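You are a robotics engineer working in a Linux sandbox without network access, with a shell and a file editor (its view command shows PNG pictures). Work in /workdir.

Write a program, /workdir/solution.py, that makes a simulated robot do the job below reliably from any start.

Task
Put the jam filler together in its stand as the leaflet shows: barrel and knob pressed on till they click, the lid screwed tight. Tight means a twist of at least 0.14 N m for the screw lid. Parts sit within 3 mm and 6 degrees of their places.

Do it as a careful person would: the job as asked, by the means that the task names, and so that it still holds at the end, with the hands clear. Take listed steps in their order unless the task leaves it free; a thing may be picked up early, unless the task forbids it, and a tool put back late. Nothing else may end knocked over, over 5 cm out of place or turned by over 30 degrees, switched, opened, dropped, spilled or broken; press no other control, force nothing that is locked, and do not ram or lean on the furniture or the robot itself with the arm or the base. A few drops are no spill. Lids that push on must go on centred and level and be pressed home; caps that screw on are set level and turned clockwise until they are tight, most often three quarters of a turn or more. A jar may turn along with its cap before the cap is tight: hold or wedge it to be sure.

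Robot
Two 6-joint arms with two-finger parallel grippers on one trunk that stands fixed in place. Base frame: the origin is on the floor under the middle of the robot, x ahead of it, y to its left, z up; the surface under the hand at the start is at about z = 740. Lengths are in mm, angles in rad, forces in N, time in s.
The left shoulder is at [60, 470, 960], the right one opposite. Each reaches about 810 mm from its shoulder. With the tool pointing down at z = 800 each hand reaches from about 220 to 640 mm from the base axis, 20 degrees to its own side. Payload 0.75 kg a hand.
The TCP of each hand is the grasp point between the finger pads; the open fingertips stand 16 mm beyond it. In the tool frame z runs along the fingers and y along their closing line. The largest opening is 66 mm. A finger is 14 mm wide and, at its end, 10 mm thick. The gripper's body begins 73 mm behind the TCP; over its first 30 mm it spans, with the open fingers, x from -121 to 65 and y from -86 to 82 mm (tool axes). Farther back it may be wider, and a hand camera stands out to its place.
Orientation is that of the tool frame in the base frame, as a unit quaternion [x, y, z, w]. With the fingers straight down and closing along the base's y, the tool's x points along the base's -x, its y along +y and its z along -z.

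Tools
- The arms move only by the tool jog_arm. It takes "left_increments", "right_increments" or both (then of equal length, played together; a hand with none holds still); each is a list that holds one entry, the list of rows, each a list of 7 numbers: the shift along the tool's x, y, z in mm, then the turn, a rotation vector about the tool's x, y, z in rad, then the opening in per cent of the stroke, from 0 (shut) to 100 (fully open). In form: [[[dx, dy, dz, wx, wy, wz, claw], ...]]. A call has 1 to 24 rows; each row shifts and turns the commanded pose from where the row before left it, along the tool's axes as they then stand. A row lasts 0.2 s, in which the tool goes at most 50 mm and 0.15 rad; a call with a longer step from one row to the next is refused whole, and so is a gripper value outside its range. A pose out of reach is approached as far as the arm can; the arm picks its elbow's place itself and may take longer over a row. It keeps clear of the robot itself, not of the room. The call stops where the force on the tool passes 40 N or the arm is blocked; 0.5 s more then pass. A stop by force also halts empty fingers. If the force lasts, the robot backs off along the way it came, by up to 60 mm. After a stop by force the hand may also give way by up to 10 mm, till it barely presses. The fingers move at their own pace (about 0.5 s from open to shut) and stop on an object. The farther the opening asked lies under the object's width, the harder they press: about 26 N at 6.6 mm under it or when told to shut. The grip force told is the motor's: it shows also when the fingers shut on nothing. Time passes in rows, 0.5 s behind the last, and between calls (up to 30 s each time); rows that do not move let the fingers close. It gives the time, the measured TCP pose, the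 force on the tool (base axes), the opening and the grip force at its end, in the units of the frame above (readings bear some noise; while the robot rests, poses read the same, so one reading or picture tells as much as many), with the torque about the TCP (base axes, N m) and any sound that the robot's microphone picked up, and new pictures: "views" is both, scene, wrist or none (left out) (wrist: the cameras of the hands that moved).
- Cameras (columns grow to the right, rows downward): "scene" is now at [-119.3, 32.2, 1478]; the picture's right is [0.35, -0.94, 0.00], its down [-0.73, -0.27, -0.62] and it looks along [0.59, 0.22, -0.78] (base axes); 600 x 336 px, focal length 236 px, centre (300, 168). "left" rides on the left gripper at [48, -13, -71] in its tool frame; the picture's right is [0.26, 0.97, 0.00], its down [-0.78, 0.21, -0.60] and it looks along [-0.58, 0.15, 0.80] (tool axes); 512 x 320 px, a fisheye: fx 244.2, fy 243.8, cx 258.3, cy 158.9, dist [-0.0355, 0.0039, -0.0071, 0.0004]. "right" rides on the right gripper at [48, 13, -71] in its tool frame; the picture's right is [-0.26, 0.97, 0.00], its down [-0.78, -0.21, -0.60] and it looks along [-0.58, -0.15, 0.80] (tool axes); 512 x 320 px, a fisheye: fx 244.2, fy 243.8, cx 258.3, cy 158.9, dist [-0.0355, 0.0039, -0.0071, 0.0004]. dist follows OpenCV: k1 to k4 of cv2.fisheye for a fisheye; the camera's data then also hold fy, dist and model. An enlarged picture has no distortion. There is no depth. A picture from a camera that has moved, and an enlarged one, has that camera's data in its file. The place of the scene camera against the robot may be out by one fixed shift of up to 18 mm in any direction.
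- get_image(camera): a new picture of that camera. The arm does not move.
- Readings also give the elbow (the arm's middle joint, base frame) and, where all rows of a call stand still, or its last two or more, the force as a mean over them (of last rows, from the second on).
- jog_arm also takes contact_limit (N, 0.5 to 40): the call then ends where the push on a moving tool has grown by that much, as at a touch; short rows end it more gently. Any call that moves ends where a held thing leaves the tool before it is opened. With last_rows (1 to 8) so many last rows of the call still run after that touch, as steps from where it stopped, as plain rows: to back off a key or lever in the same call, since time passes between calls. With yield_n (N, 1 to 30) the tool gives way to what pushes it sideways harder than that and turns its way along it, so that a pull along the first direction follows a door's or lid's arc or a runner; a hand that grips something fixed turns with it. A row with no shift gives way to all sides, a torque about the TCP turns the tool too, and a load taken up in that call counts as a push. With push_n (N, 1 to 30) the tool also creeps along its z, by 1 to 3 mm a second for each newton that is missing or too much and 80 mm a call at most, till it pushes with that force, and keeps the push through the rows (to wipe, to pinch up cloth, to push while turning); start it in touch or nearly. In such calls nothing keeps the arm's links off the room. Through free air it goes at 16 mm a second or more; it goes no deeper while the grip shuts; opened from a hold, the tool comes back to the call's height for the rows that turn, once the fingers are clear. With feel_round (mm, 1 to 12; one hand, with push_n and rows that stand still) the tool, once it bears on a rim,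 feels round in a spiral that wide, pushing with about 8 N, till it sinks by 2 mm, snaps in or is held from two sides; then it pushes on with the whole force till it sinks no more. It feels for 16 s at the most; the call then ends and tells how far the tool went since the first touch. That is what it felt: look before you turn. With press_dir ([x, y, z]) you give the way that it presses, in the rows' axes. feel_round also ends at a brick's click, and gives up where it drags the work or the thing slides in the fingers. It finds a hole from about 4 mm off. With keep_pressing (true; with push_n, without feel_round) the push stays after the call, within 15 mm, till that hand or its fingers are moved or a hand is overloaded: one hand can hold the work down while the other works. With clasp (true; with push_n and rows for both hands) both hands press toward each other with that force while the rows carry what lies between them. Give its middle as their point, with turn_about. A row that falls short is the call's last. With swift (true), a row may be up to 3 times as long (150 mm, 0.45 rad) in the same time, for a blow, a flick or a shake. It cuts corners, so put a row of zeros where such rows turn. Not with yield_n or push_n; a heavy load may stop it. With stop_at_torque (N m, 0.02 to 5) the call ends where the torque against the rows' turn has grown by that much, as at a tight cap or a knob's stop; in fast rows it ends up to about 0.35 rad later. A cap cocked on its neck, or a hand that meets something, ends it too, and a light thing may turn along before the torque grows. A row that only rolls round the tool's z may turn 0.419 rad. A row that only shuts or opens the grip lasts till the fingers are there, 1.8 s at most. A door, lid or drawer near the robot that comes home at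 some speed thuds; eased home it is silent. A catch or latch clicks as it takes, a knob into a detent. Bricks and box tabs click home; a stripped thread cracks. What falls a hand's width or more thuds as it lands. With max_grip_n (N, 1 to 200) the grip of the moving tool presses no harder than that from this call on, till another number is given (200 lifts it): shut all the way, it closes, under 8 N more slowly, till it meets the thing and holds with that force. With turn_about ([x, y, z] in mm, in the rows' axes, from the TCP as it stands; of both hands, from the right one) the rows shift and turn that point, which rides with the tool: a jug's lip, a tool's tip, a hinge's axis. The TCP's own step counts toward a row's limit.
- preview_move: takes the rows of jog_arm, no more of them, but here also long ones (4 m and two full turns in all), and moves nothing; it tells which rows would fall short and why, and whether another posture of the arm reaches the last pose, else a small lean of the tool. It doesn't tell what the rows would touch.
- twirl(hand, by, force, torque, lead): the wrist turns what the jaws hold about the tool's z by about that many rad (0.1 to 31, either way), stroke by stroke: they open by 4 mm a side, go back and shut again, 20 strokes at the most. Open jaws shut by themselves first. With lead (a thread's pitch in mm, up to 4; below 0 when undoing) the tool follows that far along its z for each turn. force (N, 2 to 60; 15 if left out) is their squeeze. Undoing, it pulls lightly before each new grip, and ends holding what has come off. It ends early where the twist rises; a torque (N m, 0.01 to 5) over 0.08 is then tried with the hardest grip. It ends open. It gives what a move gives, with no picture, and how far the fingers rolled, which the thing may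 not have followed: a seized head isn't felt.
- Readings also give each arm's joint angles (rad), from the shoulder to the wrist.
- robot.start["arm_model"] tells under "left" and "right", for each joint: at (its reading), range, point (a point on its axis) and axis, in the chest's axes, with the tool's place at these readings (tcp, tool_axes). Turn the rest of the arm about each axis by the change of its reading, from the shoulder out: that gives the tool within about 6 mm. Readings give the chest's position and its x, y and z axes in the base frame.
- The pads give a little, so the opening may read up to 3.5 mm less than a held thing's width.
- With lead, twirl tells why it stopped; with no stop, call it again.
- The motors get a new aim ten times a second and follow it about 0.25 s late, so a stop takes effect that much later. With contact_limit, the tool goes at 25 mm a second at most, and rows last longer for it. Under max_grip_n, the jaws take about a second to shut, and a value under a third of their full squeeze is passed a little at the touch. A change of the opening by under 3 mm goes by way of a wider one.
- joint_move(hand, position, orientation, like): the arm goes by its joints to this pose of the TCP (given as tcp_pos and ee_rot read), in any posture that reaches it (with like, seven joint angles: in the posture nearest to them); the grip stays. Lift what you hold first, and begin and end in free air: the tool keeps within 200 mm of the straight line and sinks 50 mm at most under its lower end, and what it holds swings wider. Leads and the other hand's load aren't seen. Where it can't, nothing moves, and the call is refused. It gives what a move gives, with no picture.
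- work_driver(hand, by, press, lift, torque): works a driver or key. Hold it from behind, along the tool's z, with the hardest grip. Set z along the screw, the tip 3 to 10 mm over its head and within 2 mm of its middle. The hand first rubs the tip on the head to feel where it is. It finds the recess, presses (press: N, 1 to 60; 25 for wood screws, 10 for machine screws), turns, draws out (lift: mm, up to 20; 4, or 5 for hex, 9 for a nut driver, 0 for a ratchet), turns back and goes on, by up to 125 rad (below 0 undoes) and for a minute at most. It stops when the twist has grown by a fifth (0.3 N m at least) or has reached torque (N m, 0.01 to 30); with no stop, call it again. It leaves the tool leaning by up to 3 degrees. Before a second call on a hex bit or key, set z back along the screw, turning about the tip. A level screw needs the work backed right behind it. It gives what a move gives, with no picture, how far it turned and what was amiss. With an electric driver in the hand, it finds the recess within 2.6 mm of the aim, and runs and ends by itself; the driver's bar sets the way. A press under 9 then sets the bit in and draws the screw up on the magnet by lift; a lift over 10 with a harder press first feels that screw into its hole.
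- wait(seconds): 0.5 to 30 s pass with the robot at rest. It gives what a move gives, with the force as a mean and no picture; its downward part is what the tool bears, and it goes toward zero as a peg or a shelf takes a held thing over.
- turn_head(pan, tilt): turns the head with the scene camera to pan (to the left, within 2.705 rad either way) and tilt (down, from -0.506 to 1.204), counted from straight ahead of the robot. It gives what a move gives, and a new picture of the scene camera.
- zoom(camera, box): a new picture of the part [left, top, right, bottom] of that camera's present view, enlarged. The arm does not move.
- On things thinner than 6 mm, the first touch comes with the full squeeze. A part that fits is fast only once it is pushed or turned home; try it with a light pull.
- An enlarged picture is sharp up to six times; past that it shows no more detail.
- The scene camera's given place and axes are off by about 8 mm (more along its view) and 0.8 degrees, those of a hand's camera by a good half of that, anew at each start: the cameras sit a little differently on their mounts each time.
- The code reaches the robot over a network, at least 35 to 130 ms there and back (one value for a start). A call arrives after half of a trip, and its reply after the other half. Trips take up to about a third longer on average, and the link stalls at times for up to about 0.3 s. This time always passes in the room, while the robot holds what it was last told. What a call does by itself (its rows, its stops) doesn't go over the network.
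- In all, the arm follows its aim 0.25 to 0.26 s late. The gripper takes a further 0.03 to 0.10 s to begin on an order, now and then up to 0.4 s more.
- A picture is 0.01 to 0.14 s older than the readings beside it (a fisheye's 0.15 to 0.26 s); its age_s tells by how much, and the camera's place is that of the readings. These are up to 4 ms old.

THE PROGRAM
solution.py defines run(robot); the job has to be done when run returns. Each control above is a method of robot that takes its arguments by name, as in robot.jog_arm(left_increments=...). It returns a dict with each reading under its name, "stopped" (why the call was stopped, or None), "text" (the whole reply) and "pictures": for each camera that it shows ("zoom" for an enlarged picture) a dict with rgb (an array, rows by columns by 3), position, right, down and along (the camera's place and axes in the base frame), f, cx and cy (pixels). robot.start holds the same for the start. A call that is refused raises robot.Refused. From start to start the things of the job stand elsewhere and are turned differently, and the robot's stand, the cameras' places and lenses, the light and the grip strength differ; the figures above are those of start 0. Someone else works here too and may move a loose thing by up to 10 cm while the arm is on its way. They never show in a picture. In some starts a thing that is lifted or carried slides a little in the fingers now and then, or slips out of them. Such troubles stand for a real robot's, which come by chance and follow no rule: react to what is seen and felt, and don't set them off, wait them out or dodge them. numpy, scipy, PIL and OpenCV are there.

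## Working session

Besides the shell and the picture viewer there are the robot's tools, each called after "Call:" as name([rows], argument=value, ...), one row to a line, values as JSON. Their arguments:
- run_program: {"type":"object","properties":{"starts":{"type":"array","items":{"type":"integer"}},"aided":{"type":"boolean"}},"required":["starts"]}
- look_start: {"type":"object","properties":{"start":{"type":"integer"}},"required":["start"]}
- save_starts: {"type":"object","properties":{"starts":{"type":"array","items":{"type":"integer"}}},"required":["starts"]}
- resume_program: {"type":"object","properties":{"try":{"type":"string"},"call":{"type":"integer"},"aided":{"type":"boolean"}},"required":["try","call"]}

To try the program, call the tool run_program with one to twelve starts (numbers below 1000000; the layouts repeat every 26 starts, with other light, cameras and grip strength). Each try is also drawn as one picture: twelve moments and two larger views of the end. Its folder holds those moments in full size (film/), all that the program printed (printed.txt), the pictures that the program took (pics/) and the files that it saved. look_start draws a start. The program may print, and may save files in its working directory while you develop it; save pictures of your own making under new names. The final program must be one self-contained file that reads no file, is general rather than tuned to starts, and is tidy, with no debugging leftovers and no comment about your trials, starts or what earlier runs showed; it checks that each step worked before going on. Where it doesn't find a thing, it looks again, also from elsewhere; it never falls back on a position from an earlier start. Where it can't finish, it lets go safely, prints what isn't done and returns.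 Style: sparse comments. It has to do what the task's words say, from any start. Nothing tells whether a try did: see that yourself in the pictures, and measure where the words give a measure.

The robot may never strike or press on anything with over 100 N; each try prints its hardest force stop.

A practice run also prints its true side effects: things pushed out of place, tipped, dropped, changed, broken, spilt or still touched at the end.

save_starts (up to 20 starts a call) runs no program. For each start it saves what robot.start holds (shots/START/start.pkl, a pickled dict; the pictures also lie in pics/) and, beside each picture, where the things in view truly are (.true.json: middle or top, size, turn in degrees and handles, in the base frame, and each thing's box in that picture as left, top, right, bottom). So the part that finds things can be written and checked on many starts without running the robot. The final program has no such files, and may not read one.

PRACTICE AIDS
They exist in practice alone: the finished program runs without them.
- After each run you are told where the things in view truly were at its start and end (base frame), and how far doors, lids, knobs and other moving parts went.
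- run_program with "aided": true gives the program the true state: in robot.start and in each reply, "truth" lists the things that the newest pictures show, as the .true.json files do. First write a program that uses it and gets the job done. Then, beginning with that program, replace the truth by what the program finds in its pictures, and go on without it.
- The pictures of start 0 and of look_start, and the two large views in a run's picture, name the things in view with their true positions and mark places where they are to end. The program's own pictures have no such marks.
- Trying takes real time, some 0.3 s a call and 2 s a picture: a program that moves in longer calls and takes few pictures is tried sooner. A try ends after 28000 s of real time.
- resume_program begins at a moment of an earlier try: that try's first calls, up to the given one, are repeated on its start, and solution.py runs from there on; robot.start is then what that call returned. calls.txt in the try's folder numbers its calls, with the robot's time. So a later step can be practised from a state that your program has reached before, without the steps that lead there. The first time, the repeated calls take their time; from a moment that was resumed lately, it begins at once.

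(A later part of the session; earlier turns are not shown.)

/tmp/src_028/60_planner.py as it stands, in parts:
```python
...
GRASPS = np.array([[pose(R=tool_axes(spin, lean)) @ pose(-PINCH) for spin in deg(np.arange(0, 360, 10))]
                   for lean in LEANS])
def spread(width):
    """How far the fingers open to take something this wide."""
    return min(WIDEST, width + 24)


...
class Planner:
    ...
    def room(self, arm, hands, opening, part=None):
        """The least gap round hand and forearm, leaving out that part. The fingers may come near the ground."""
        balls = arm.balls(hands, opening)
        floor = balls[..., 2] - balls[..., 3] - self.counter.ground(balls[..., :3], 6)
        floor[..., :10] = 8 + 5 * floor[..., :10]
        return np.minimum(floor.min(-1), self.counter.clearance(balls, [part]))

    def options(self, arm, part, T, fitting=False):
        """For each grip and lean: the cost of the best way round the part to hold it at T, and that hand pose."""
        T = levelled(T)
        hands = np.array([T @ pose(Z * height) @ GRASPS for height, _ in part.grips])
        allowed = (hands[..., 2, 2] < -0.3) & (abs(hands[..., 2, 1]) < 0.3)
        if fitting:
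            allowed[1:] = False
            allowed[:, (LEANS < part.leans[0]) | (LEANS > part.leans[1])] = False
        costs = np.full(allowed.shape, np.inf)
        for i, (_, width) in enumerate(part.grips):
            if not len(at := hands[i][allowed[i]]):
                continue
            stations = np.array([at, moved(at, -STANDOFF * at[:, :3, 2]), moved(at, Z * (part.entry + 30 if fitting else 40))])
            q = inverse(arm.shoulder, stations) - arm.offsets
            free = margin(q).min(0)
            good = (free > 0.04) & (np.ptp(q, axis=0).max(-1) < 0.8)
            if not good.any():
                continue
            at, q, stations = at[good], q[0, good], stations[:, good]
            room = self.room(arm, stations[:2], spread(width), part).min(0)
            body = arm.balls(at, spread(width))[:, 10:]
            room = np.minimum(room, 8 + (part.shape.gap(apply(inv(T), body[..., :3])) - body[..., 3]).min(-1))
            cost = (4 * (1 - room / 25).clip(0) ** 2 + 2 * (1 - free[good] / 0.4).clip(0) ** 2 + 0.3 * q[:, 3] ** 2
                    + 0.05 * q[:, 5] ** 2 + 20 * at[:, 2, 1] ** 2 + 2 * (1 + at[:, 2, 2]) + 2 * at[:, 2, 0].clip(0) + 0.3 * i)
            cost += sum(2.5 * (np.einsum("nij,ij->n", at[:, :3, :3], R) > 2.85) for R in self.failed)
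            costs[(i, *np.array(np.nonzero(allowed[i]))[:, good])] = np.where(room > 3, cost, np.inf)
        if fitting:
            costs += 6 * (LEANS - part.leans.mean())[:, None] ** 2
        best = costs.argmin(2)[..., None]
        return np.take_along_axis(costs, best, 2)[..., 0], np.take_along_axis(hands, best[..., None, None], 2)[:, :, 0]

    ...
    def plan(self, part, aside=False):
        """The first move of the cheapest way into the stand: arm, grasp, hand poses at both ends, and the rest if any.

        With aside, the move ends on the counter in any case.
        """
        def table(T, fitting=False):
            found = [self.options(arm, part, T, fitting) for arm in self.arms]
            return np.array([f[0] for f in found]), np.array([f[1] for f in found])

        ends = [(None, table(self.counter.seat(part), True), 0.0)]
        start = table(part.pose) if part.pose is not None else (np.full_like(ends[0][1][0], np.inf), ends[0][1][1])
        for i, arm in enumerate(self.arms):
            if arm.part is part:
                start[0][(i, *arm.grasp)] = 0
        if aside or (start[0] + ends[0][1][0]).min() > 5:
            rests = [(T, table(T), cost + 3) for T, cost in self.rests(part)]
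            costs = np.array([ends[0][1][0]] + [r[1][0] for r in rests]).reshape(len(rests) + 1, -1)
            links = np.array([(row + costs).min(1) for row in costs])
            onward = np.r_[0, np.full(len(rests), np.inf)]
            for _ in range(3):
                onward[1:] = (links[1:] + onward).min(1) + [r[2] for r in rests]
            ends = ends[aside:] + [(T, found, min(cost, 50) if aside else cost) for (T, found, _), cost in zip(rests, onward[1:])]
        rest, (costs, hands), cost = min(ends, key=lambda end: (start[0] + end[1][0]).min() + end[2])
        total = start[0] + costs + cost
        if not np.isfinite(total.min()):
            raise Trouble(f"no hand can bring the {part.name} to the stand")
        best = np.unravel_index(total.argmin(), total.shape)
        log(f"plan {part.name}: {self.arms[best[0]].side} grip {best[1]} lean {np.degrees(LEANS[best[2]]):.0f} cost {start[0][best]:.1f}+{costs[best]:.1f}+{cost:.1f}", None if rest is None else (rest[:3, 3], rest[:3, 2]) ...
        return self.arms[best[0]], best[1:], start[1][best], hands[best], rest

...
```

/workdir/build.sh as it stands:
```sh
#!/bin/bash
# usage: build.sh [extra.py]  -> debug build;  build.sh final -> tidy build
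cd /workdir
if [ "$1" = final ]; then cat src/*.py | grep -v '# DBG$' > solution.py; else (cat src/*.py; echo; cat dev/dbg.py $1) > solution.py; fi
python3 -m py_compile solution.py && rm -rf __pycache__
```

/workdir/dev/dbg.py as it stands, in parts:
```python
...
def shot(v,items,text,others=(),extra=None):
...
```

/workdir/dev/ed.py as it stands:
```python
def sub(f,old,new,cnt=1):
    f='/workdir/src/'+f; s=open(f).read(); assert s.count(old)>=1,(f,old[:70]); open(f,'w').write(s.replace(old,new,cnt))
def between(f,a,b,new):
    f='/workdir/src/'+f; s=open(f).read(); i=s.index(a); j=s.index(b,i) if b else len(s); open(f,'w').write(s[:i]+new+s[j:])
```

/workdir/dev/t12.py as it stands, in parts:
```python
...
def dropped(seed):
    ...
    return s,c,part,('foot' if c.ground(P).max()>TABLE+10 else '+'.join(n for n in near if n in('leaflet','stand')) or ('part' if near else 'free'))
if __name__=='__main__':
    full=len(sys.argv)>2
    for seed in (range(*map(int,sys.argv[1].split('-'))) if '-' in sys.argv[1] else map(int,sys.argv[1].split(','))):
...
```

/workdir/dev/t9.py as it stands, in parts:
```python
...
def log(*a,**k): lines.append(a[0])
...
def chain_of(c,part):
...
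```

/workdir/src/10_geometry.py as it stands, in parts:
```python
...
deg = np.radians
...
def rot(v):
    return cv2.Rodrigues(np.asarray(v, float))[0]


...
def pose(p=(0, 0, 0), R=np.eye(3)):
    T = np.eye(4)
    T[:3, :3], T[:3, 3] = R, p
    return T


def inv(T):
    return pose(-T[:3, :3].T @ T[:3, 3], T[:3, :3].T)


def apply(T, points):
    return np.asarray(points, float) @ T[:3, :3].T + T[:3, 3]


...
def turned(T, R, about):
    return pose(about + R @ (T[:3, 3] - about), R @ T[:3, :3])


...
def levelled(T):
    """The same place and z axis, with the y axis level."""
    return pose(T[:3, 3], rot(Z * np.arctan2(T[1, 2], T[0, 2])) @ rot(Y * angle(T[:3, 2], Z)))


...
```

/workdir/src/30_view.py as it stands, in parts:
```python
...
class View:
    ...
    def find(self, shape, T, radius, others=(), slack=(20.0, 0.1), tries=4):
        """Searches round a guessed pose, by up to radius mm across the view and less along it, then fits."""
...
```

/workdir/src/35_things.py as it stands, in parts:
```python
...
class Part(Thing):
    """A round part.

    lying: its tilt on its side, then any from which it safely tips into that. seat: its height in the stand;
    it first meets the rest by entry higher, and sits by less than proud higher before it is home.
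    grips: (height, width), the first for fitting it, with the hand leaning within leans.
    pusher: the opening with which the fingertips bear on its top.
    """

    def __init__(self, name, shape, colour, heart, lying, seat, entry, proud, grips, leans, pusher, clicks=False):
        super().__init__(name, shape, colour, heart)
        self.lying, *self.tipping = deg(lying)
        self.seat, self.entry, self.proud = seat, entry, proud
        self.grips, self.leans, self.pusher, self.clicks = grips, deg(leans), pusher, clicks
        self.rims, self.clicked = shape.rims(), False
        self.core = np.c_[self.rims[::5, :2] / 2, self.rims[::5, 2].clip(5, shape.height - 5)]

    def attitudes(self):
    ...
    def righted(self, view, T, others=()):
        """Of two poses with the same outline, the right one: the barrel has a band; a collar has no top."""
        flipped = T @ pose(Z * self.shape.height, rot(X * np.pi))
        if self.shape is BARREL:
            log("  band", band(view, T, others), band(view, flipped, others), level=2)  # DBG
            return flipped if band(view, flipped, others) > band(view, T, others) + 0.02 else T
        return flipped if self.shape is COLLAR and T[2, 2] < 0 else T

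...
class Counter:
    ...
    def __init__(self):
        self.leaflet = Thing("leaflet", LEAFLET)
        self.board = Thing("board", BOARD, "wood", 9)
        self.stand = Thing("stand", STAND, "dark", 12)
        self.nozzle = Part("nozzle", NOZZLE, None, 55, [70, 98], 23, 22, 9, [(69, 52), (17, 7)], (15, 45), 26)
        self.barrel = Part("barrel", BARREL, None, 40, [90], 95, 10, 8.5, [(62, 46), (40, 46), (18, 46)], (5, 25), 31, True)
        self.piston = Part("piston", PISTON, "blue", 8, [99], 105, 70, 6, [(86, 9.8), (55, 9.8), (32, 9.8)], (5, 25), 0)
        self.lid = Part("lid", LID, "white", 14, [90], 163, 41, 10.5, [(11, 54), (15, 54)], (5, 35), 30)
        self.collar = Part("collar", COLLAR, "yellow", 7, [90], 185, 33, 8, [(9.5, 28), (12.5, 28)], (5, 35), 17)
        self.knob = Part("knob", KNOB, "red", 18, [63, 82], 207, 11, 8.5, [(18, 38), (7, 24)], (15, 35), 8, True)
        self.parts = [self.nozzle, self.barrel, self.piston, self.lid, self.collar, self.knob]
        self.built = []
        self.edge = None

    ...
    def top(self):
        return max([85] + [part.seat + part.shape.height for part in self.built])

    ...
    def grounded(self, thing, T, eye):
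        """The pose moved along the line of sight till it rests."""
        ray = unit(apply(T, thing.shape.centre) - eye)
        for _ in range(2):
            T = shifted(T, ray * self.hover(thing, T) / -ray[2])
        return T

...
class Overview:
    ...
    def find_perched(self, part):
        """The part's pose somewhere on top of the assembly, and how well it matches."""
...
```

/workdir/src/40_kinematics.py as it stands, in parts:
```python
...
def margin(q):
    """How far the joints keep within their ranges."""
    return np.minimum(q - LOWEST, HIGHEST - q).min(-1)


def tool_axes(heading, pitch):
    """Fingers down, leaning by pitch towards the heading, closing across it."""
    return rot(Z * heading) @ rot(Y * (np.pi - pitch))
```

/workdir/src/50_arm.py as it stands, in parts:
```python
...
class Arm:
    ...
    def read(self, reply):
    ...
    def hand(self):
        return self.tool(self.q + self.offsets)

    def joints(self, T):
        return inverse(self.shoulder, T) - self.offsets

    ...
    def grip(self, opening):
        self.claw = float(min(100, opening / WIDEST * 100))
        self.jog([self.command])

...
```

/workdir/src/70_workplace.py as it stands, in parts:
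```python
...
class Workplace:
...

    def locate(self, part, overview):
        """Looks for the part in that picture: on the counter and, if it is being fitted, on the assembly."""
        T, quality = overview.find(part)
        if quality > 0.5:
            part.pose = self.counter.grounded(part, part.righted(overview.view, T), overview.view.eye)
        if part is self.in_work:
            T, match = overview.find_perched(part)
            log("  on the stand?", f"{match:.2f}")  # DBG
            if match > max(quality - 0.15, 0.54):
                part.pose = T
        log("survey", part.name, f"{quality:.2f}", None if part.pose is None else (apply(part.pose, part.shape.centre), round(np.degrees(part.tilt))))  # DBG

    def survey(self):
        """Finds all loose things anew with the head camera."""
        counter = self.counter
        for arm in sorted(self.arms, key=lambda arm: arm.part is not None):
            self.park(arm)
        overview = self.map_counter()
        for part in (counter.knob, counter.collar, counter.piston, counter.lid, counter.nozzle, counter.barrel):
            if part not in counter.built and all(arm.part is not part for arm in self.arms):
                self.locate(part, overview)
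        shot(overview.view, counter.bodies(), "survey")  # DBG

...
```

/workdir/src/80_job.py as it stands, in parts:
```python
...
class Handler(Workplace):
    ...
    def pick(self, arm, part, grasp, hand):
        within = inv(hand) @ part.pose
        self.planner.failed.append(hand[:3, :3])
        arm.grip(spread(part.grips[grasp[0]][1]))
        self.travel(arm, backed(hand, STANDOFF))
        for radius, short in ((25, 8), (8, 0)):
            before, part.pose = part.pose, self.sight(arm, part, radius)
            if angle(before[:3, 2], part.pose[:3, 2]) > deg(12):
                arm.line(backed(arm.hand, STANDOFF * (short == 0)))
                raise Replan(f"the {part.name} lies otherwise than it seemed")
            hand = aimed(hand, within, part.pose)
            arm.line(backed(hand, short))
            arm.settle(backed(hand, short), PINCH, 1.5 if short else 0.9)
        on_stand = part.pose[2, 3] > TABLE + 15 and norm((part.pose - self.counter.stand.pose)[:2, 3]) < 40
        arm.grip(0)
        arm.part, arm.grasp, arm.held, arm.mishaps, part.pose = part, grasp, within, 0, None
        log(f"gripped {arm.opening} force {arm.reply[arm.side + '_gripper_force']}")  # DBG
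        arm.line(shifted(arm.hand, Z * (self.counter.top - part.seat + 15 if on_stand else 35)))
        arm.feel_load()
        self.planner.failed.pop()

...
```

```bash
cd /workdir && grep FAIL /tmp/mc | grep -v floor | awk '{print $1}' | tr '\n' ',' | sed 's/,$//' > /tmp/fails; grep STRAIN /tmp/mc | awk '{print $1}' | tr '\n' ',' | sed 's/,$//' > /tmp/strains; cat > /tmp/t13.py <<'E'
exec(open('/workdir/dev/t12.py').read().split("if __name__=='__main__':\n    full")[0])
src=open('/workdir/src/60_planner.py').read()
def variant(*subs):
    s=src
    for a,b in subs: assert a in s,a; s=s.replace(a,b)
    g=dict(globals()); exec(s,g); return g['Planner']
V={'base':variant(),'tilt':variant(('abs(hands[..., 2, 1]) < 0.3','abs(hands[..., 2, 1]) < 0.55'),('20 * at[:, 2, 1] ** 2','10 * at[:, 2, 1] ** 2')),
   'narrow':variant(('width + 24','width + 10'))}
for seed in map(int,open(sys.argv[1]).read().split(',')):
    s,c,part,kind=dropped(seed); out=f'{seed} {part.name} {kind} {np.round(apply(part.pose,part.shape.centre)[:2])}'
    for n,P in V.items():
        pl=P(c,arms); out+=f' {n} '+f'{min(pl.options(a,part,part.pose)[0].min() for a in arms):.0f}'
    pl=V['base'](c,arms); cen=apply(part.pose,part.shape.centre)
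    for sk in (20,35): out+=f' skew{sk} '+f'{min(pl.options(a,part,turned(part.pose,rot(Z*deg(g*sk)),cen))[0].min() for a in arms for g in (1,-1)):.0f}'
    # plain reach of a fingertip on top of the part
    H=np.array([pose(cen+Z*5,tool_axes(h,p)@rot(Z*r))@pose(-16*Z) for h in deg(np.arange(-90,91,15)) for p in deg(np.arange(0,76,10)) for r in deg([0,90,180,270])])
    out+=' tip '+str([int(((margin(a.joints(H))>-0.03)&(pl.room(a,H,0,part)>3)).sum()) for a in arms])
    print(out,flush=True)
E
export OMP_NUM_THREADS=1; (python3 /tmp/t13.py /tmp/fails > /tmp/q0 & python3 /tmp/t13.py /tmp/strains > /tmp/q1; wait); sort -k3,3 -k2,2 /tmp/q0; echo; sort -k3,3 -k2,2 /tmp/q1
```

```text
579 knob foot [ 366. -109.] base inf tilt inf narrow inf skew20 inf skew35 27 tip [2, 3]
522 piston foot [326.  55.] base inf tilt inf narrow inf skew20 6 skew35 5 tip [0, 3]
433 barrel free [634.  59.] base inf tilt inf narrow inf skew20 inf skew35 inf tip [0, 29]
412 knob free [634. -30.] base inf tilt inf narrow inf skew20 inf skew35 28 tip [0, 0]
108 nozzle free [649.   1.] base inf tilt inf narrow inf skew20 inf skew35 inf tip [0, 0]
207 nozzle free [681.  -8.] base inf tilt inf narrow inf skew20 inf skew35 inf tip [0, 0]
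212 nozzle free [639.  53.] base inf tilt inf narrow inf skew20 36 skew35 17 tip [0, 14]
316 nozzle free [602.   0.] base inf tilt inf narrow inf skew20 18 skew35 22 tip [1, 9]
446 nozzle free [645.  58.] base inf tilt inf narrow inf skew20 inf skew35 inf tip [0, 10]
628 nozzle free [639. -47.] base inf tilt inf narrow inf skew20 inf skew35 24 tip [7, 0]
137 piston free [243. -18.] base inf tilt 3 narrow inf skew20 4 skew35 2 tip [0, 0]
223 piston free [618.   0.] base inf tilt 25 narrow inf skew20 5 skew35 3 tip [6, 6]
589 piston free [563. -19.] base inf tilt 27 narrow inf skew20 20 skew35 2 tip [16, 23]
619 piston free [615. -82.] base inf tilt 26 narrow inf skew20 inf skew35 inf tip [14, 0]
121 barrel leaflet [674.   8.] base inf tilt inf narrow inf skew20 inf skew35 inf tip [0, 0]
496 barrel leaflet [586.  87.] base inf tilt 3 narrow inf skew20 19 skew35 2 tip [0, 85]
510 barrel leaflet [654. -14.] base inf tilt inf narrow inf skew20 inf skew35 inf tip [0, 0]
631 barrel leaflet [613. 109.] base inf tilt 5 narrow inf skew20 23 skew35 4 tip [0, 67]
22 collar leaflet [666.  29.] base inf tilt inf narrow inf skew20 inf skew35 inf tip [0, 0]
499 collar leaflet [620. -49.] base inf tilt inf narrow inf skew20 inf skew35 25 tip [13, 0]
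525 collar leaflet [623. -14.] base inf tilt inf narrow inf skew20 inf skew35 inf tip [4, 0]
385 knob leaflet [677.   2.] base inf tilt inf narrow inf skew20 inf skew35 inf tip [0, 0]
148 nozzle leaflet [612.  60.] base inf tilt 37 narrow inf skew20 inf skew35 inf tip [0, 8]
37 nozzle leaflet [624. 184.] base inf tilt 5 narrow 30 skew20 18 skew35 3 tip [0, 77]
645 nozzle leaflet [645. 114.] base inf tilt 4 narrow inf skew20 inf skew35 2 tip [0, 33]
695 nozzle leaflet [665. 148.] base inf tilt 19 narrow inf skew20 28 skew35 5 tip [0, 36]
791 nozzle leaflet [622. 150.] base inf tilt 3 narrow inf skew20 27 skew35 21 tip [0, 54]
61 piston leaflet [627.  61.] base inf tilt 28 narrow inf skew20 32 skew35 17 tip [0, 20]
567 barrel part [545.  -2.] base inf tilt 23 narrow inf skew20 17 skew35 3 tip [28, 51]
282 collar stand [569. -85.] base inf tilt inf narrow inf skew20 inf skew35 inf tip [7, 0]
666 knob stand [533. -59.] base inf tilt 31 narrow inf skew20 6 skew35 5 tip [11, 23]
598 nozzle stand [446. -65.] base inf tilt 31 narrow 30 skew20 2 skew35 3 tip [87, 43]
125 piston stand [ 567. -142.] base inf tilt inf narrow inf skew20 22 skew35 21 tip [5, 0]

672 knob foot [ 545. -154.] base 19 tilt 19 narrow inf skew20 19 skew35 inf tip [4, 0]
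633 lid foot [ 509. -114.] base 34 tilt 34 narrow 34 skew20 34 skew35 31 tip [0, 0]
493 knob free [613.  17.] base 34 tilt 21 narrow 33 skew20 22 skew35 20 tip [3, 11]
763 knob free [526.  23.] base 21 tilt 3 narrow 21 skew20 2 skew35 1 tip [19, 80]
783 knob free [580.  -4.] base 17 tilt 7 narrow 17 skew20 21 skew35 2 tip [13, 31]
30 nozzle free [668. -24.] base 29 tilt 29 narrow 29 skew20 inf skew35 inf tip [0, 0]
564 nozzle free [562.  80.] base 35 tilt 31 narrow 32 skew20 25 skew35 24 tip [0, 12]
647 nozzle free [649. -69.] base 23 tilt 3 narrow 23 skew20 2 skew35 2 tip [24, 0]
732 nozzle free [553. -25.] base 22 tilt 17 narrow 22 skew20 5 skew35 4 tip [11, 23]
119 piston free [582. -48.] base 22 tilt 7 narrow 22 skew20 24 skew35 15 tip [50, 3]
408 piston free [544. -37.] base 17 tilt 3 narrow 17 skew20 2 skew35 2 tip [49, 20]
798 piston free [573.  55.] base 17 tilt 6 narrow 17 skew20 15 skew35 3 tip [3, 69]
126 barrel leaflet [638. -13.] base 31 tilt 31 narrow 31 skew20 32 skew35 inf tip [4, 0]
152 collar leaflet [642.  56.] base 22 tilt 22 narrow 22 skew20 22 skew35 22 tip [0, 9]
244 knob leaflet [612.  54.] base 22 tilt 6 narrow 22 skew20 4 skew35 5 tip [0, 26]
219 nozzle leaflet [630. 158.] base 17 tilt 4 narrow 4 skew20 2 skew35 1 tip [0, 54]
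327 piston leaflet [612.  19.] base 24 tilt 24 narrow 24 skew20 23 skew35 inf tip [3, 17]
409 nozzle part [576.   5.] base 28 tilt 4 narrow 28 skew20 21 skew35 22 tip [7, 29]
421 nozzle part [583. 152.] base 20 tilt 5 narrow 20 skew20 16 skew35 21 tip [0, 39]
581 nozzle part [555.  86.] base 22 tilt 3 narrow 22 skew20 5 skew35 4 tip [0, 54]
684 nozzle part [506.  -1.] base 17 tilt 4 narrow 6 skew20 3 skew35 2 tip [94, 79]
726 nozzle part [419. 255.] base 18 tilt 18 narrow 4 skew20 3 skew35 1 tip [0, 143]
262 collar stand [448. -11.] base 19 tilt 19 narrow 4 skew20 19 skew35 19 tip [26, 11]
586 collar stand [ 517. -127.] base 23 tilt 23 narrow 23 skew20 23 skew35 23 tip [67, 0]
156 knob stand [441. -66.] base 20 tilt 5 narrow 20 skew20 3 skew35 2 tip [58, 69]
45 knob stand [490. -79.] base 17 tilt 17 narrow 4 skew20 17 skew35 17 tip [14, 15]
461 knob stand [468. -76.] base 21 tilt 21 narrow 20 skew20 20 skew35 3 tip [34, 33]
492 knob stand [494. -95.] base 26 tilt 26 narrow 26 skew20 26 skew35 26 tip [8, 13]
651 knob stand [539. -19.] base 26 tilt 5 narrow 30 skew20 5 skew35 5 tip [0, 36]
71 knob stand [490. -79.] base 17 tilt 17 narrow 4 skew20 17 skew35 17 tip [14, 15]
233 nozzle stand [563. -31.] base 23 tilt 22 narrow 22 skew20 5 skew35 3 tip [19, 12]
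524 nozzle stand [554. -49.] base 16 tilt 16 narrow 16 skew20 15 skew35 5 tip [15, 11]
538 nozzle stand [ 517. -115.] base 17 tilt 6 narrow 16 skew20 2 skew35 2 tip [140, 0]
188 piston stand [439. -36.] base 27 tilt 6 narrow inf skew20 17 skew35 2 tip [7, 20]
314 piston stand [292.  87.] base 23 tilt 21 narrow 4 skew20 3 skew35 2 tip [0, 6]
6 piston stand [457. -60.] base 20 tilt 5 narrow 22 skew20 19 skew35 21 tip [0, 13]
632 piston stand [ 593. -208.] base 24 tilt 23 narrow 24 skew20 27 skew35 22 tip [1, 0]
634 piston stand [ 493. -124.] base 32 tilt 7 narrow 32 skew20 4 skew35 3 tip [53, 6]
```

```bash
cd /workdir && cat > /tmp/e.py <<'E'
exec(open('/workdir/dev/ed.py').read())
between('60_planner.py','    def options(self','        if fitting:\n            allowed[1:]','''    def options(self, arm, part, T, fitting=False, skew=0.0):
        """For each grip and lean: the cost of the best way round the part to hold it at T, and that hand pose.
        With skew the fingers come at it askew, and turn it as they shut.
        """
        T = levelled(T)
        hands = np.array([pose(apply(T, Z * height), rot(Z * skew) @ T[:3, :3]) @ GRASPS for height, _ in part.grips])
        allowed = (hands[..., 2, 2] < -0.3) & (abs(hands[..., 2, 1]) < 0.55)
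''')
sub('60_planner.py','''        def table(T, fitting=False):
            found = [self.options(arm, part, T, fitting) for arm in self.arms]
''','''        def table(T, fitting=False, skew=0.0):
            found = [self.options(arm, part, T, fitting, skew) for arm in self.arms]
''')
sub('60_planner.py','''        for i, arm in enumerate(self.arms):
            if arm.part is part:
''','''        if part.pose is not None and part.skew and abs(part.pose[2, 2]) < 0.5:
            for skew in part.skew * np.array([-1, -0.5, 0.5, 1]):
                costs, hands = table(part.pose, skew=skew)
                better = (costs := costs + 4 + 6 * abs(skew)) < start[0]
                start[0][better], start[1][better] = costs[better], hands[better]
        for i, arm in enumerate(self.arms):
            if arm.part is part:
''')
sub('35_things.py','''    pusher: the opening with which the fingertips bear on its top.
    """

    def __init__(self, name, shape, colour, heart, lying, seat, entry, proud, grips, leans, pusher, clicks=False):''','''    pusher: the opening with which the fingertips bear on its top. skew: how far askew it can be taken when it lies.
    """

    def __init__(self, name, shape, colour, heart, lying, seat, entry, proud, grips, leans, pusher, skew=0, clicks=False):''')
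sub('35_things.py','self.grips, self.leans, self.pusher, self.clicks = grips, deg(leans), pusher, clicks','self.grips, self.leans, self.pusher, self.skew, self.clicks = grips, deg(leans), pusher, deg(skew), clicks')
sub('35_things.py','(5, 25), 31, True)','(5, 25), 31, 20, True)')
sub('35_things.py','(32, 9.8)], (5, 25), 0)','(32, 9.8)], (5, 25), 0, 36)')
sub('35_things.py','(15, 35), 8, True)','(15, 35), 8, clicks=True)')
E
python3 /tmp/e.py; cat > /tmp/t14.py <<'E'
exec(open('/workdir/dev/t12.py').read().split("if __name__=='__main__':\n    full")[0])
for seed in map(int,open(sys.argv[1]).read().split(',')):
    s,c,part,kind=dropped(seed); print(f'{seed} {part.name} {kind} {np.round(apply(part.pose,part.shape.centre)[:2])}',chain_of(c,part),flush=True)
E
export OMP_NUM_THREADS=1; (python3 /tmp/t14.py /tmp/fails > /tmp/q0 & python3 /tmp/t14.py /tmp/strains > /tmp/q1; wait); sort -k2,2 /tmp/q0 | cut -c1-100; echo; sort -k2,2 /tmp/q1 | cut -c1-100
```

```text
121 barrel leaflet [674.   8.] FAIL
433 barrel free [634.  59.] L0:70(44.7+2.9)>R0:10(0.0+0.1)
496 barrel leaflet [586.  87.] L0:60(11.4+2.1)>L0:20(0.1+0.2)
510 barrel leaflet [654. -14.] FAIL
567 barrel part [545.  -2.] L2:50(18.2+2.9)>R0:10(0.0+0.1)
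631 barrel leaflet [613. 109.] L1:70(7.5+7.8)>R0:20(0.3+0.2)
22 collar leaflet [666.  29.] FAIL
282 collar stand [569. -85.] FAIL
499 collar leaflet [620. -49.] FAIL
525 collar leaflet [623. -14.] FAIL
385 knob leaflet [677.   2.] FAIL
412 knob free [634. -30.] FAIL
579 knob foot [ 366. -109.] FAIL
666 knob stand [533. -59.] L0:-20(32.8+1.1)>R0:20(0.1+0.2)
108 nozzle free [649.   1.] FAIL
148 nozzle leaflet [612.  60.] L0:-50(39.0+0.1)~R0:40(5.7+3.7)
207 nozzle free [681.  -8.] FAIL
212 nozzle free [639.  53.] FAIL
316 nozzle free [602.   0.] FAIL
37 nozzle leaflet [624. 184.] L0:40(9.3+4.4)
446 nozzle free [645.  58.] FAIL
598 nozzle stand [446. -65.] R0:-50(34.1+0.2)~R0:40(4.4+3.8)
628 nozzle free [639. -47.] FAIL
645 nozzle leaflet [645. 114.] L0:-60(6.7+1.1)~R0:40(1.8+3.8)
695 nozzle leaflet [665. 148.] L0:-90(21.3+0.2)~L0:40(1.5+4.7)
791 nozzle leaflet [622. 150.] L0:70(3.7+0.1)~L0:40(2.0+4.4)
125 piston stand [ 567. -142.] R2:140(15.8+2.2)~L0:70(2.2+2.3)>R0:10(0.0+1.7)
137 piston free [243. -18.] R2:100(4.6+0.7)~L0:70(2.0+2.2)>R0:10(0.1+1.5)
223 piston free [618.   0.] L2:140(24.7+2.5)~R0:70(3.0+2.1)>R0:20(0.2+1.7)
522 piston foot [326.  55.] L2:150(12.5+3.5)~R0:70(1.9+2.1)>R0:20(0.2+1.7)
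589 piston free [563. -19.] L0:-60(10.6+3.6)>R0:10(0.0+1.8)
61 piston leaflet [627.  61.] L2:60(33.3+3.9)>R0:10(0.0+1.7)
619 piston free [615. -82.] R2:110(27.3+1.1)~R0:70(1.7+2.3)>R0:10(0.0+1.7)

126 barrel leaflet [638. -13.] L2:140(30.9+2.6)~R0:70(1.1+2.3)>R0:10(0.0+0.1)
152 collar leaflet [642.  56.] L1:50(21.5+2.8)>R0:20(0.2+1.9)
262 collar stand [448. -11.] L0:20(20.3+1.9)
586 collar stand [ 517. -127.] R1:-10(23.1+0.8)>R0:10(0.0+1.9)
156 knob stand [441. -66.] R0:-70(7.2+0.6)~R0:30(2.5+0.3)
244 knob leaflet [612.  54.] L0:100(6.4+1.1)~R0:30(2.1+0.3)
45 knob stand [490. -79.] R0:20(21.5+0.2)
461 knob stand [468. -76.] R0:-70(20.6+0.3)~R0:30(3.1+0.3)
492 knob stand [494. -95.] L0:40(26.4+1.0)>R0:20(0.2+0.2)
493 knob free [613.  17.] L0:110(22.0+0.5)~R0:30(1.9+0.3)
651 knob stand [539. -19.] L0:100(5.8+0.2)~R0:30(1.8+0.3)
672 knob foot [ 545. -154.] R0:20(19.1+0.2)
71 knob stand [490. -79.] R0:20(21.7+0.2)
763 knob free [526.  23.] L0:40(4.3+1.0)>R0:20(0.2+0.2)
783 knob free [580.  -4.] R0:-10(8.0+0.7)>R0:20(0.2+0.2)
633 lid foot [ 509. -114.] R1:-120(34.4+2.5)~L0:-30(4.1+1.6)>R0:10(0.0+2.1)
219 nozzle leaflet [630. 158.] L0:-50(5.1+0.2)~L0:40(1.6+4.4)
233 nozzle stand [563. -31.] L1:100(22.6+1.0)~R0:40(1.8+3.7)
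30 nozzle free [668. -24.] R0:-20(29.4+1.6)~R0:40(3.8+3.7)
409 nozzle part [576.   5.] L0:120(5.1+0.6)~L0:40(1.6+4.7)
421 nozzle part [583. 152.] L0:80(6.4+0.0)~R0:40(1.6+3.7)
524 nozzle stand [554. -49.] R0:60(15.8+0.9)~R0:40(3.0+3.7)
538 nozzle stand [ 517. -115.] R0:100(6.8+1.0)~R0:40(2.3+3.7)
564 nozzle free [562.  80.] L0:-70(32.1+0.6)~R0:40(2.0+3.7)
581 nozzle part [555.  86.] L0:90(4.2+0.3)~R0:40(1.6+3.7)
647 nozzle free [649. -69.] R0:30(5.9+3.3)
684 nozzle part [506.  -1.] R0:80(5.7+0.4)~R0:40(1.5+3.8)
726 nozzle part [419. 255.] L1:70(18.8+0.8)~R0:40(2.5+3.8)
732 nozzle free [553. -25.] R0:40(25.5+3.7)
119 piston free [582. -48.] R2:100(9.2+0.7)~R0:70(1.5+2.1)>R0:20(0.2+1.7)
188 piston stand [439. -36.] L2:-80(8.7+2.5)~L0:70(2.2+2.4)>R0:10(0.0+1.5)
314 piston stand [292.  87.] L2:120(10.7+1.7)~R0:70(2.3+2.1)>R0:20(0.2+1.7)
327 piston leaflet [612.  19.] R0:-50(24.8+2.5)>R0:20(0.2+1.7)
408 piston free [544. -37.] L0:-60(8.5+3.7)>R0:10(0.0+1.6)
6 piston stand [457. -60.] L2:120(7.0+2.3)~L0:70(5.0+2.4)>R0:10(0.0+1.5)
632 piston stand [ 593. -208.] R2:-120(24.0+1.8)~L0:70(2.7+2.3)>R0:10(0.0+1.6)
634 piston stand [ 493. -124.] R2:70(9.3+6.3)>R0:20(0.2+1.7)
798 piston free [573.  55.] L1:70(11.4+3.3)>R0:10(0.0+1.6)
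```

```bash
cd /workdir && cat > /tmp/e.py <<'E'
exec(open('/workdir/dev/ed.py').read())
sub('80_job.py','''        within = inv(hand) @ part.pose
        self.planner.failed.append(hand[:3, :3])
        arm.grip(spread(part.grips[grasp[0]][1]))
''','''        within, (height, width) = inv(hand) @ part.pose, part.grips[grasp[0]]
        self.planner.failed.append(hand[:3, :3])
        arm.grip(max(np.linspace(spread(width), width + 10, 3), key=lambda opening: min(6, self.planner.room(arm, hand, opening, part))))
''')
sub('80_job.py','''        arm.part, arm.grasp, arm.held, arm.mishaps, part.pose = part, grasp, within, 0, None
''','''        arm.part, arm.grasp, arm.mishaps, part.pose = part, grasp, 0, None
        arm.held = inv(pose(Z * height) @ GRASPS[grasp[1], 0])
''')
between('70_workplace.py','    def locate(self','    def survey','''    def locate(self, part, overview):
        """Looks for the part on the counter in that picture. Gives how well it matches."""
        T, quality = overview.find(part)
        if quality > 0.5:
            part.pose = self.counter.grounded(part, part.righted(overview.view, T), overview.view.eye)
        log("survey", part.name, f"{quality:.2f}", None if part.pose is None else (apply(part.pose, part.shape.centre), round(np.degrees(part.tilt))))  # DBG
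        return quality

''')
sub('70_workplace.py','''                self.locate(part, overview)
        shot(''','''                quality = self.locate(part, overview)
                if part is self.in_work:
                    T, match = overview.find_perched(part)
                    log("  on the stand?", f"{match:.2f}", None if T is None else T[:3, 3])  # DBG
                    if match > max(quality - 0.15, 0.54):
                        part.pose = T
        shot(''')
E
python3 /tmp/e.py && ./build.sh && grep -h "on the stand" runs/03[45]*/log.txt | awk '{print $4}' | sort -n | tail -22 | tr '\n' ' '
```

```text
0.52 0.52 0.52 0.53 0.53 0.53 0.54 0.62 0.62 0.62 0.62 0.62 0.63 0.64 0.72 0.74 0.76 0.76 0.77 0.79 0.80 0.80 
```

Call:
run_program(starts=[128,129,130,131,132,133,134,135,136,137,138,139])

```text
start 128: the program ran to its end; ended at 704 s after 515 calls; force stops 0; side effects: none; picture: runs/036_start128/film.png
truly, at the start (base frame, mm): filler stand middle [431.0, -154.0, 782.0], turned 130.0 degrees; long nozzle middle [390.0, 315.0, 790.0], turned 44.0 degrees; piston middle [312.0, 94.0, 796.0], turned -112.0 degrees; stop collar middle [488.0, 362.0, 746.0], turned -156.0 degrees; barrel middle [434.0, 205.0, 789.0], turned -152.0 degrees; screw lid middle [389.0, 107.0, 760.0], turned -132.0 degrees; knob middle [494.0, -2.0, 751.0], turned -25.0 degrees; drying board middle [440.0, 200.0, 777.0], turned -90.0 degrees
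truly, at the end (base frame, mm): filler stand middle [431.0, -154.0, 782.0], turned 130.0 degrees; long nozzle middle [440.0, -147.0, 804.0], turned 91.0 degrees; piston middle [440.0, -148.0, 901.0], turned -147.0 degrees; stop collar middle [440.0, -147.0, 931.0], turned 176.0 degrees; barrel middle [440.0, -147.0, 875.0], turned 123.0 degrees; screw lid middle [440.0, -147.0, 914.0], turned -140.0 degrees; knob middle [440.0, -148.0, 959.0], turned -25.0 degrees
The jam filler is put together.

start 129: the program ran to its end; ended at 809 s after 662 calls; force stops 0; side effects: none; picture: runs/036_start129/film.png
truly, at the start (base frame, mm): filler stand middle [527.0, -149.0, 782.0], turned 103.0 degrees; long nozzle middle [564.0, 134.0, 790.0], turned 108.0 degrees; piston middle [356.0, 315.0, 796.0], turned 123.0 degrees; stop collar middle [464.0, 254.0, 755.0], turned -107.0 degrees; barrel middle [530.0, 333.0, 780.0], turned -63.0 degrees; screw lid middle [377.0, 169.0, 756.0], turned -79.0 degrees; knob middle [488.0, 52.0, 760.0], turned 110.0 degrees; drying board middle [490.0, 150.0, 777.0], turned -90.0 degrees
truly, at the end (base frame, mm): filler stand middle [527.0, -149.0, 782.0], turned 103.0 degrees; long nozzle middle [539.0, -146.0, 804.0], turned 122.0 degrees; piston middle [539.0, -146.0, 902.0], turned 27.0 degrees; stop collar middle [538.0, -147.0, 931.0], turned 171.0 degrees; barrel middle [539.0, -147.0, 875.0], turned -179.0 degrees; screw lid middle [538.0, -147.0, 914.0], turned -55.0 degrees; knob middle [539.0, -146.0, 959.0], turned 103.0 degrees
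The jam filler is put together.

start 130: the program ran to its end; ended at 847 s after 641 calls; force stops 0; side effects: none; picture: runs/036_start130/film.png
truly, at the start (base frame, mm): filler stand middle [434.0, -158.0, 782.0], turned -121.0 degrees; long nozzle middle [534.0, 315.0, 781.0], turned 104.0 degrees; piston middle [477.0, -25.0, 796.0], turned 44.0 degrees; stop collar middle [600.0, 58.0, 751.0], turned -106.0 degrees; barrel middle [338.0, 176.0, 763.0], turned 79.0 degrees; screw lid middle [389.0, 319.0, 751.0], turned 1.0 degrees; knob middle [352.0, 69.0, 751.0], turned 69.0 degrees; drying board middle [501.0, 160.0, 777.0], turned -93.0 degrees
truly, at the end (base frame, mm): filler stand middle [434.0, -158.0, 782.0], turned -121.0 degrees; long nozzle middle [423.0, -153.0, 804.0], turned 127.0 degrees; piston middle [423.0, -152.0, 901.0], turned 40.0 degrees; stop collar middle [423.0, -152.0, 931.0], turned -178.0 degrees; barrel middle [423.0, -153.0, 875.0], turned -159.0 degrees; screw lid middle [423.0, -153.0, 914.0], turned 37.0 degrees; knob middle [423.0, -152.0, 959.0], turned 45.0 degrees
The jam filler is put together.

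start 131: the program ran to its end; ended at 779 s after 632 calls; force stops 0; side effects: none; picture: runs/036_start131/film.png
truly, at the start (base frame, mm): filler stand middle [498.0, -99.0, 782.0], turned -91.0 degrees; long nozzle middle [531.0, 422.0, 781.0], turned 64.0 degrees; piston middle [409.0, 314.0, 805.0], turned -121.0 degrees; stop collar middle [374.0, 451.0, 746.0], turned 4.0 degrees; barrel middle [418.0, 155.0, 789.0], turned 10.0 degrees; screw lid middle [309.0, 190.0, 751.0], turned 38.0 degrees; knob middle [554.0, 76.0, 751.0], turned -31.0 degrees; drying board middle [440.0, 250.0, 777.0], turned -90.0 degrees; filler leaflet middle [736.0, 84.0, 873.0], turned -85.0 degrees
truly, at the end (base frame, mm): filler stand middle [498.0, -99.0, 782.0], turned -91.0 degrees; long nozzle middle [485.0, -100.0, 804.0], turned 87.0 degrees; piston middle [484.0, -100.0, 902.0], turned 152.0 degrees; stop collar middle [485.0, -100.0, 931.0], turned -110.0 degrees; barrel middle [485.0, -100.0, 875.0], turned -52.0 degrees; screw lid middle [485.0, -100.0, 914.0], turned -69.0 degrees; knob middle [485.0, -100.0, 959.0], turned -131.0 degrees
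The jam filler is put together.

start 132: the program ran to its end; ended at 600 s after 477 calls; force stops 0; side effects: none; picture: runs/036_start132/film.png
truly, at the start (base frame, mm): filler stand middle [344.0, 18.0, 782.0], turned -162.0 degrees; long nozzle middle [561.0, 303.0, 781.0], turned 37.0 degrees; piston middle [317.0, 232.0, 796.0], turned -161.0 degrees; stop collar middle [556.0, -51.0, 746.0], turned -162.0 degrees; barrel middle [558.0, 28.0, 780.0], turned 56.0 degrees; screw lid middle [306.0, 156.0, 751.0], turned -63.0 degrees; knob middle [526.0, 195.0, 760.0], turned 173.0 degrees; drying board middle [440.0, 250.0, 777.0], turned -90.0 degrees; filler leaflet middle [722.0, 106.0, 873.0], turned -91.0 degrees
truly, at the end (base frame, mm): filler stand middle [344.0, 18.0, 782.0], turned -162.0 degrees; long nozzle middle [339.0, 30.0, 804.0], turned -29.0 degrees; piston middle [338.0, 30.0, 902.0], turned 137.0 degrees; stop collar middle [339.0, 30.0, 931.0], turned -137.0 degrees; barrel middle [339.0, 30.0, 875.0], turned 47.0 degrees; screw lid middle [339.0, 30.0, 914.0], turned -1.0 degrees; knob middle [338.0, 30.0, 959.0], turned 128.0 degrees
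The jam filler is put together.

start 133: the program ran to its end; ended at 670 s after 538 calls; force stops 0; side effects: none; picture: runs/036_start133/film.png
truly, at the start (base frame, mm): filler stand middle [369.0, -191.0, 782.0], turned 169.0 degrees; long nozzle middle [314.0, 339.0, 781.0], turned 113.0 degrees; piston middle [395.0, 273.0, 805.0], turned 102.0 degrees; stop collar middle [453.0, 434.0, 754.0], turned -29.0 degrees; barrel middle [505.0, 20.0, 780.0], turned 25.0 degrees; screw lid middle [350.0, 118.0, 751.0], turned -93.0 degrees; knob middle [520.0, 108.0, 751.0], turned -161.0 degrees; drying board middle [440.0, 300.0, 777.0], turned -90.0 degrees; filler leaflet middle [747.0, 177.0, 873.0], turned -92.0 degrees
truly, at the end (base frame, mm): filler stand middle [369.0, -191.0, 782.0], turned 169.0 degrees; long nozzle middle [371.0, -180.0, 804.0], turned 153.0 degrees; piston middle [371.0, -180.0, 901.0], turned 41.0 degrees; stop collar middle [371.0, -180.0, 931.0], turned -24.0 degrees; barrel middle [371.0, -180.0, 875.0], turned -33.0 degrees; screw lid middle [371.0, -180.0, 914.0], turned -153.0 degrees; knob middle [371.0, -180.0, 959.0], turned 155.0 degrees; drying board middle [440.0, 300.0, 777.0], turned -90.0 degrees
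The jam filler is put together.

start 134: the program ran to its end; ended at 781 s after 629 calls; force stops 0; side effects: none; picture: runs/036_start134/film.png
truly, at the start (base frame, mm): filler stand middle [491.0, -142.0, 782.0], turned -17.0 degrees; long nozzle middle [658.0, 75.0, 781.0], turned -42.0 degrees; piston middle [346.0, 312.0, 744.0], turned 118.0 degrees; stop collar middle [557.0, 357.0, 746.0], turned 151.0 degrees; barrel middle [408.0, 130.0, 780.0], turned -111.0 degrees; screw lid middle [524.0, 47.0, 756.0], turned -93.0 degrees; knob middle [436.0, 45.0, 751.0], turned 90.0 degrees; drying board middle [540.0, 200.0, 777.0], turned -90.0 degrees
truly, at the end (base frame, mm): filler stand middle [491.0, -142.0, 782.0], turned -17.0 degrees; long nozzle middle [487.0, -155.0, 804.0], turned -74.0 degrees; piston middle [486.0, -155.0, 901.0], turned 80.0 degrees; stop collar middle [487.0, -155.0, 931.0], turned 124.0 degrees; barrel middle [487.0, -155.0, 875.0], turned -111.0 degrees; screw lid middle [487.0, -155.0, 914.0], turned -114.0 degrees; knob middle [486.0, -155.0, 959.0], turned 73.0 degrees
The jam filler is put together.

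start 135: the program ran to its end; ended at 802 s after 587 calls; force stops 0; side effects: none; picture: runs/036_start135/film.png
truly, at the start (base frame, mm): filler stand middle [522.0, -222.0, 782.0], turned -113.0 degrees; long nozzle middle [496.0, 152.0, 790.0], turned 34.0 degrees; piston middle [593.0, 177.0, 796.0], turned 144.0 degrees; stop collar middle [538.0, 2.0, 746.0], turned -146.0 degrees; barrel middle [436.0, 385.0, 780.0], turned -16.0 degrees; screw lid middle [312.0, 216.0, 751.0], turned 32.0 degrees; knob middle [375.0, 129.0, 760.0], turned 140.0 degrees; drying board middle [440.0, 200.0, 777.0], turned -90.0 degrees
truly, at the end (base frame, mm): filler stand middle [522.0, -222.0, 782.0], turned -113.0 degrees; long nozzle middle [511.0, -218.0, 804.0], turned -70.0 degrees; piston middle [510.0, -218.0, 901.0], turned 53.0 degrees; stop collar middle [511.0, -218.0, 931.0], turned -159.0 degrees; barrel middle [511.0, -218.0, 875.0], turned -108.0 degrees; screw lid middle [511.0, -218.0, 914.0], turned -63.0 degrees; knob middle [510.0, -218.0, 959.0], turned 113.0 degrees
The jam filler is put together.

start 136: the program ran to its end; ended at 740 s after 578 calls; force stops 0; side effects: none; picture: runs/036_start136/film.png
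truly, at the start (base frame, mm): filler stand middle [418.0, -115.0, 782.0], turned -152.0 degrees; long nozzle middle [310.0, 131.0, 781.0], turned 8.0 degrees; piston middle [519.0, 110.0, 805.0], turned -105.0 degrees; stop collar middle [445.0, 150.0, 755.0], turned 65.0 degrees; barrel middle [471.0, 239.0, 789.0], turned -142.0 degrees; screw lid middle [449.0, 343.0, 757.0], turned 68.0 degrees; knob middle [335.0, 42.0, 751.0], turned -37.0 degrees; drying board middle [440.0, 200.0, 777.0], turned -90.0 degrees
truly, at the end (base frame, mm): filler stand middle [418.0, -115.0, 782.0], turned -152.0 degrees; long nozzle middle [412.0, -104.0, 804.0], turned 8.0 degrees; piston middle [412.0, -105.0, 901.0], turned -134.0 degrees; stop collar middle [412.0, -105.0, 931.0], turned -128.0 degrees; barrel middle [412.0, -104.0, 875.0], turned 158.0 degrees; screw lid middle [412.0, -104.0, 914.0], turned 110.0 degrees; knob middle [412.0, -105.0, 959.0], turned -45.0 degrees
The jam filler is put together.

start 137: the program ran to its end; ended at 746 s after 590 calls; force stops 0; side effects: none; picture: runs/036_start137/film.png
truly, at the start (base frame, mm): filler stand middle [382.0, -123.0, 782.0], turned -71.0 degrees; long nozzle middle [490.0, 231.0, 790.0], turned 30.0 degrees; piston middle [342.0, 41.0, 796.0], turned -85.0 degrees; stop collar middle [466.0, 399.0, 746.0], turned -19.0 degrees; barrel middle [603.0, 155.0, 763.0], turned -87.0 degrees; screw lid middle [299.0, 156.0, 751.0], turned 92.0 degrees; knob middle [525.0, 78.0, 760.0], turned -97.0 degrees; drying board middle [440.0, 200.0, 777.0], turned -90.0 degrees
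truly, at the end (base frame, mm): filler stand middle [382.0, -123.0, 782.0], turned -71.0 degrees; long nozzle middle [370.0, -128.0, 804.0], turned 37.0 degrees; piston middle [370.0, -128.0, 901.0], turned -113.0 degrees; stop collar middle [370.0, -128.0, 931.0], turned -30.0 degrees; barrel middle [370.0, -128.0, 875.0], turned -124.0 degrees; screw lid middle [370.0, -128.0, 914.0], turned 64.0 degrees; knob middle [370.0, -128.0, 959.0], turned -161.0 degrees
The jam filler is put together.

start 138: the program ran to its end; ended at 727 s after 590 calls; force stops 0; side effects: none; picture: runs/036_start138/film.png
truly, at the start (base frame, mm): filler stand middle [514.0, -247.0, 782.0], turned 127.0 degrees; long nozzle middle [502.0, 180.0, 790.0], turned 32.0 degrees; piston middle [610.0, 27.0, 766.0], turned -62.0 degrees; stop collar middle [339.0, 79.0, 753.0], turned -119.0 degrees; barrel middle [302.0, 210.0, 780.0], turned 16.0 degrees; screw lid middle [420.0, 322.0, 751.0], turned -24.0 degrees; knob middle [349.0, -121.0, 751.0], turned 106.0 degrees; drying board middle [440.0, 150.0, 777.0], turned -90.0 degrees; filler leaflet middle [751.0, -22.0, 873.0], turned -86.0 degrees
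truly, at the end (base frame, mm): filler stand middle [514.0, -247.0, 782.0], turned 127.0 degrees; long nozzle middle [524.0, -240.0, 804.0], turned -154.0 degrees; piston middle [523.0, -240.0, 901.0], turned 61.0 degrees; stop collar middle [523.0, -240.0, 931.0], turned 94.0 degrees; barrel middle [523.0, -240.0, 875.0], turned -83.0 degrees; screw lid middle [523.0, -240.0, 914.0], turned -52.0 degrees; knob middle [523.0, -240.0, 959.0], turned 143.0 degrees
The jam filler is put together.

start 139: the program ran to its end; ended at 1137 s after 421 calls; force stops 0; side effects: none; picture: runs/036_start139/film.png
truly, at the start (base frame, mm): filler stand middle [487.0, -129.0, 782.0], turned -100.0 degrees; long nozzle middle [565.0, 253.0, 781.0], turned 149.0 degrees; piston middle [583.0, 140.0, 796.0], turned -153.0 degrees; stop collar middle [408.0, 82.0, 755.0], turned 165.0 degrees; barrel middle [308.0, 235.0, 780.0], turned -115.0 degrees; screw lid middle [300.0, 122.0, 751.0], turned 78.0 degrees; knob middle [383.0, 25.0, 751.0], turned 19.0 degrees; drying board middle [440.0, 200.0, 777.0], turned -90.0 degrees
truly, at the end (base frame, mm): filler stand middle [487.0, -129.0, 782.0], turned -100.0 degrees; long nozzle middle [657.0, 281.0, 759.0], turned 23.0 degrees; piston middle [583.0, 140.0, 796.0], turned -153.0 degrees; stop collar middle [408.0, 82.0, 755.0], turned 165.0 degrees; barrel middle [308.0, 235.0, 780.0], turned -115.0 degrees; screw lid middle [300.0, 122.0, 751.0], turned 78.0 degrees; knob middle [383.0, 25.0, 751.0], turned 19.0 degrees
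Stopped, as the nozzle is not to be seen. Not fitted: nozzle, barrel, piston, lid, collar, knob.
```

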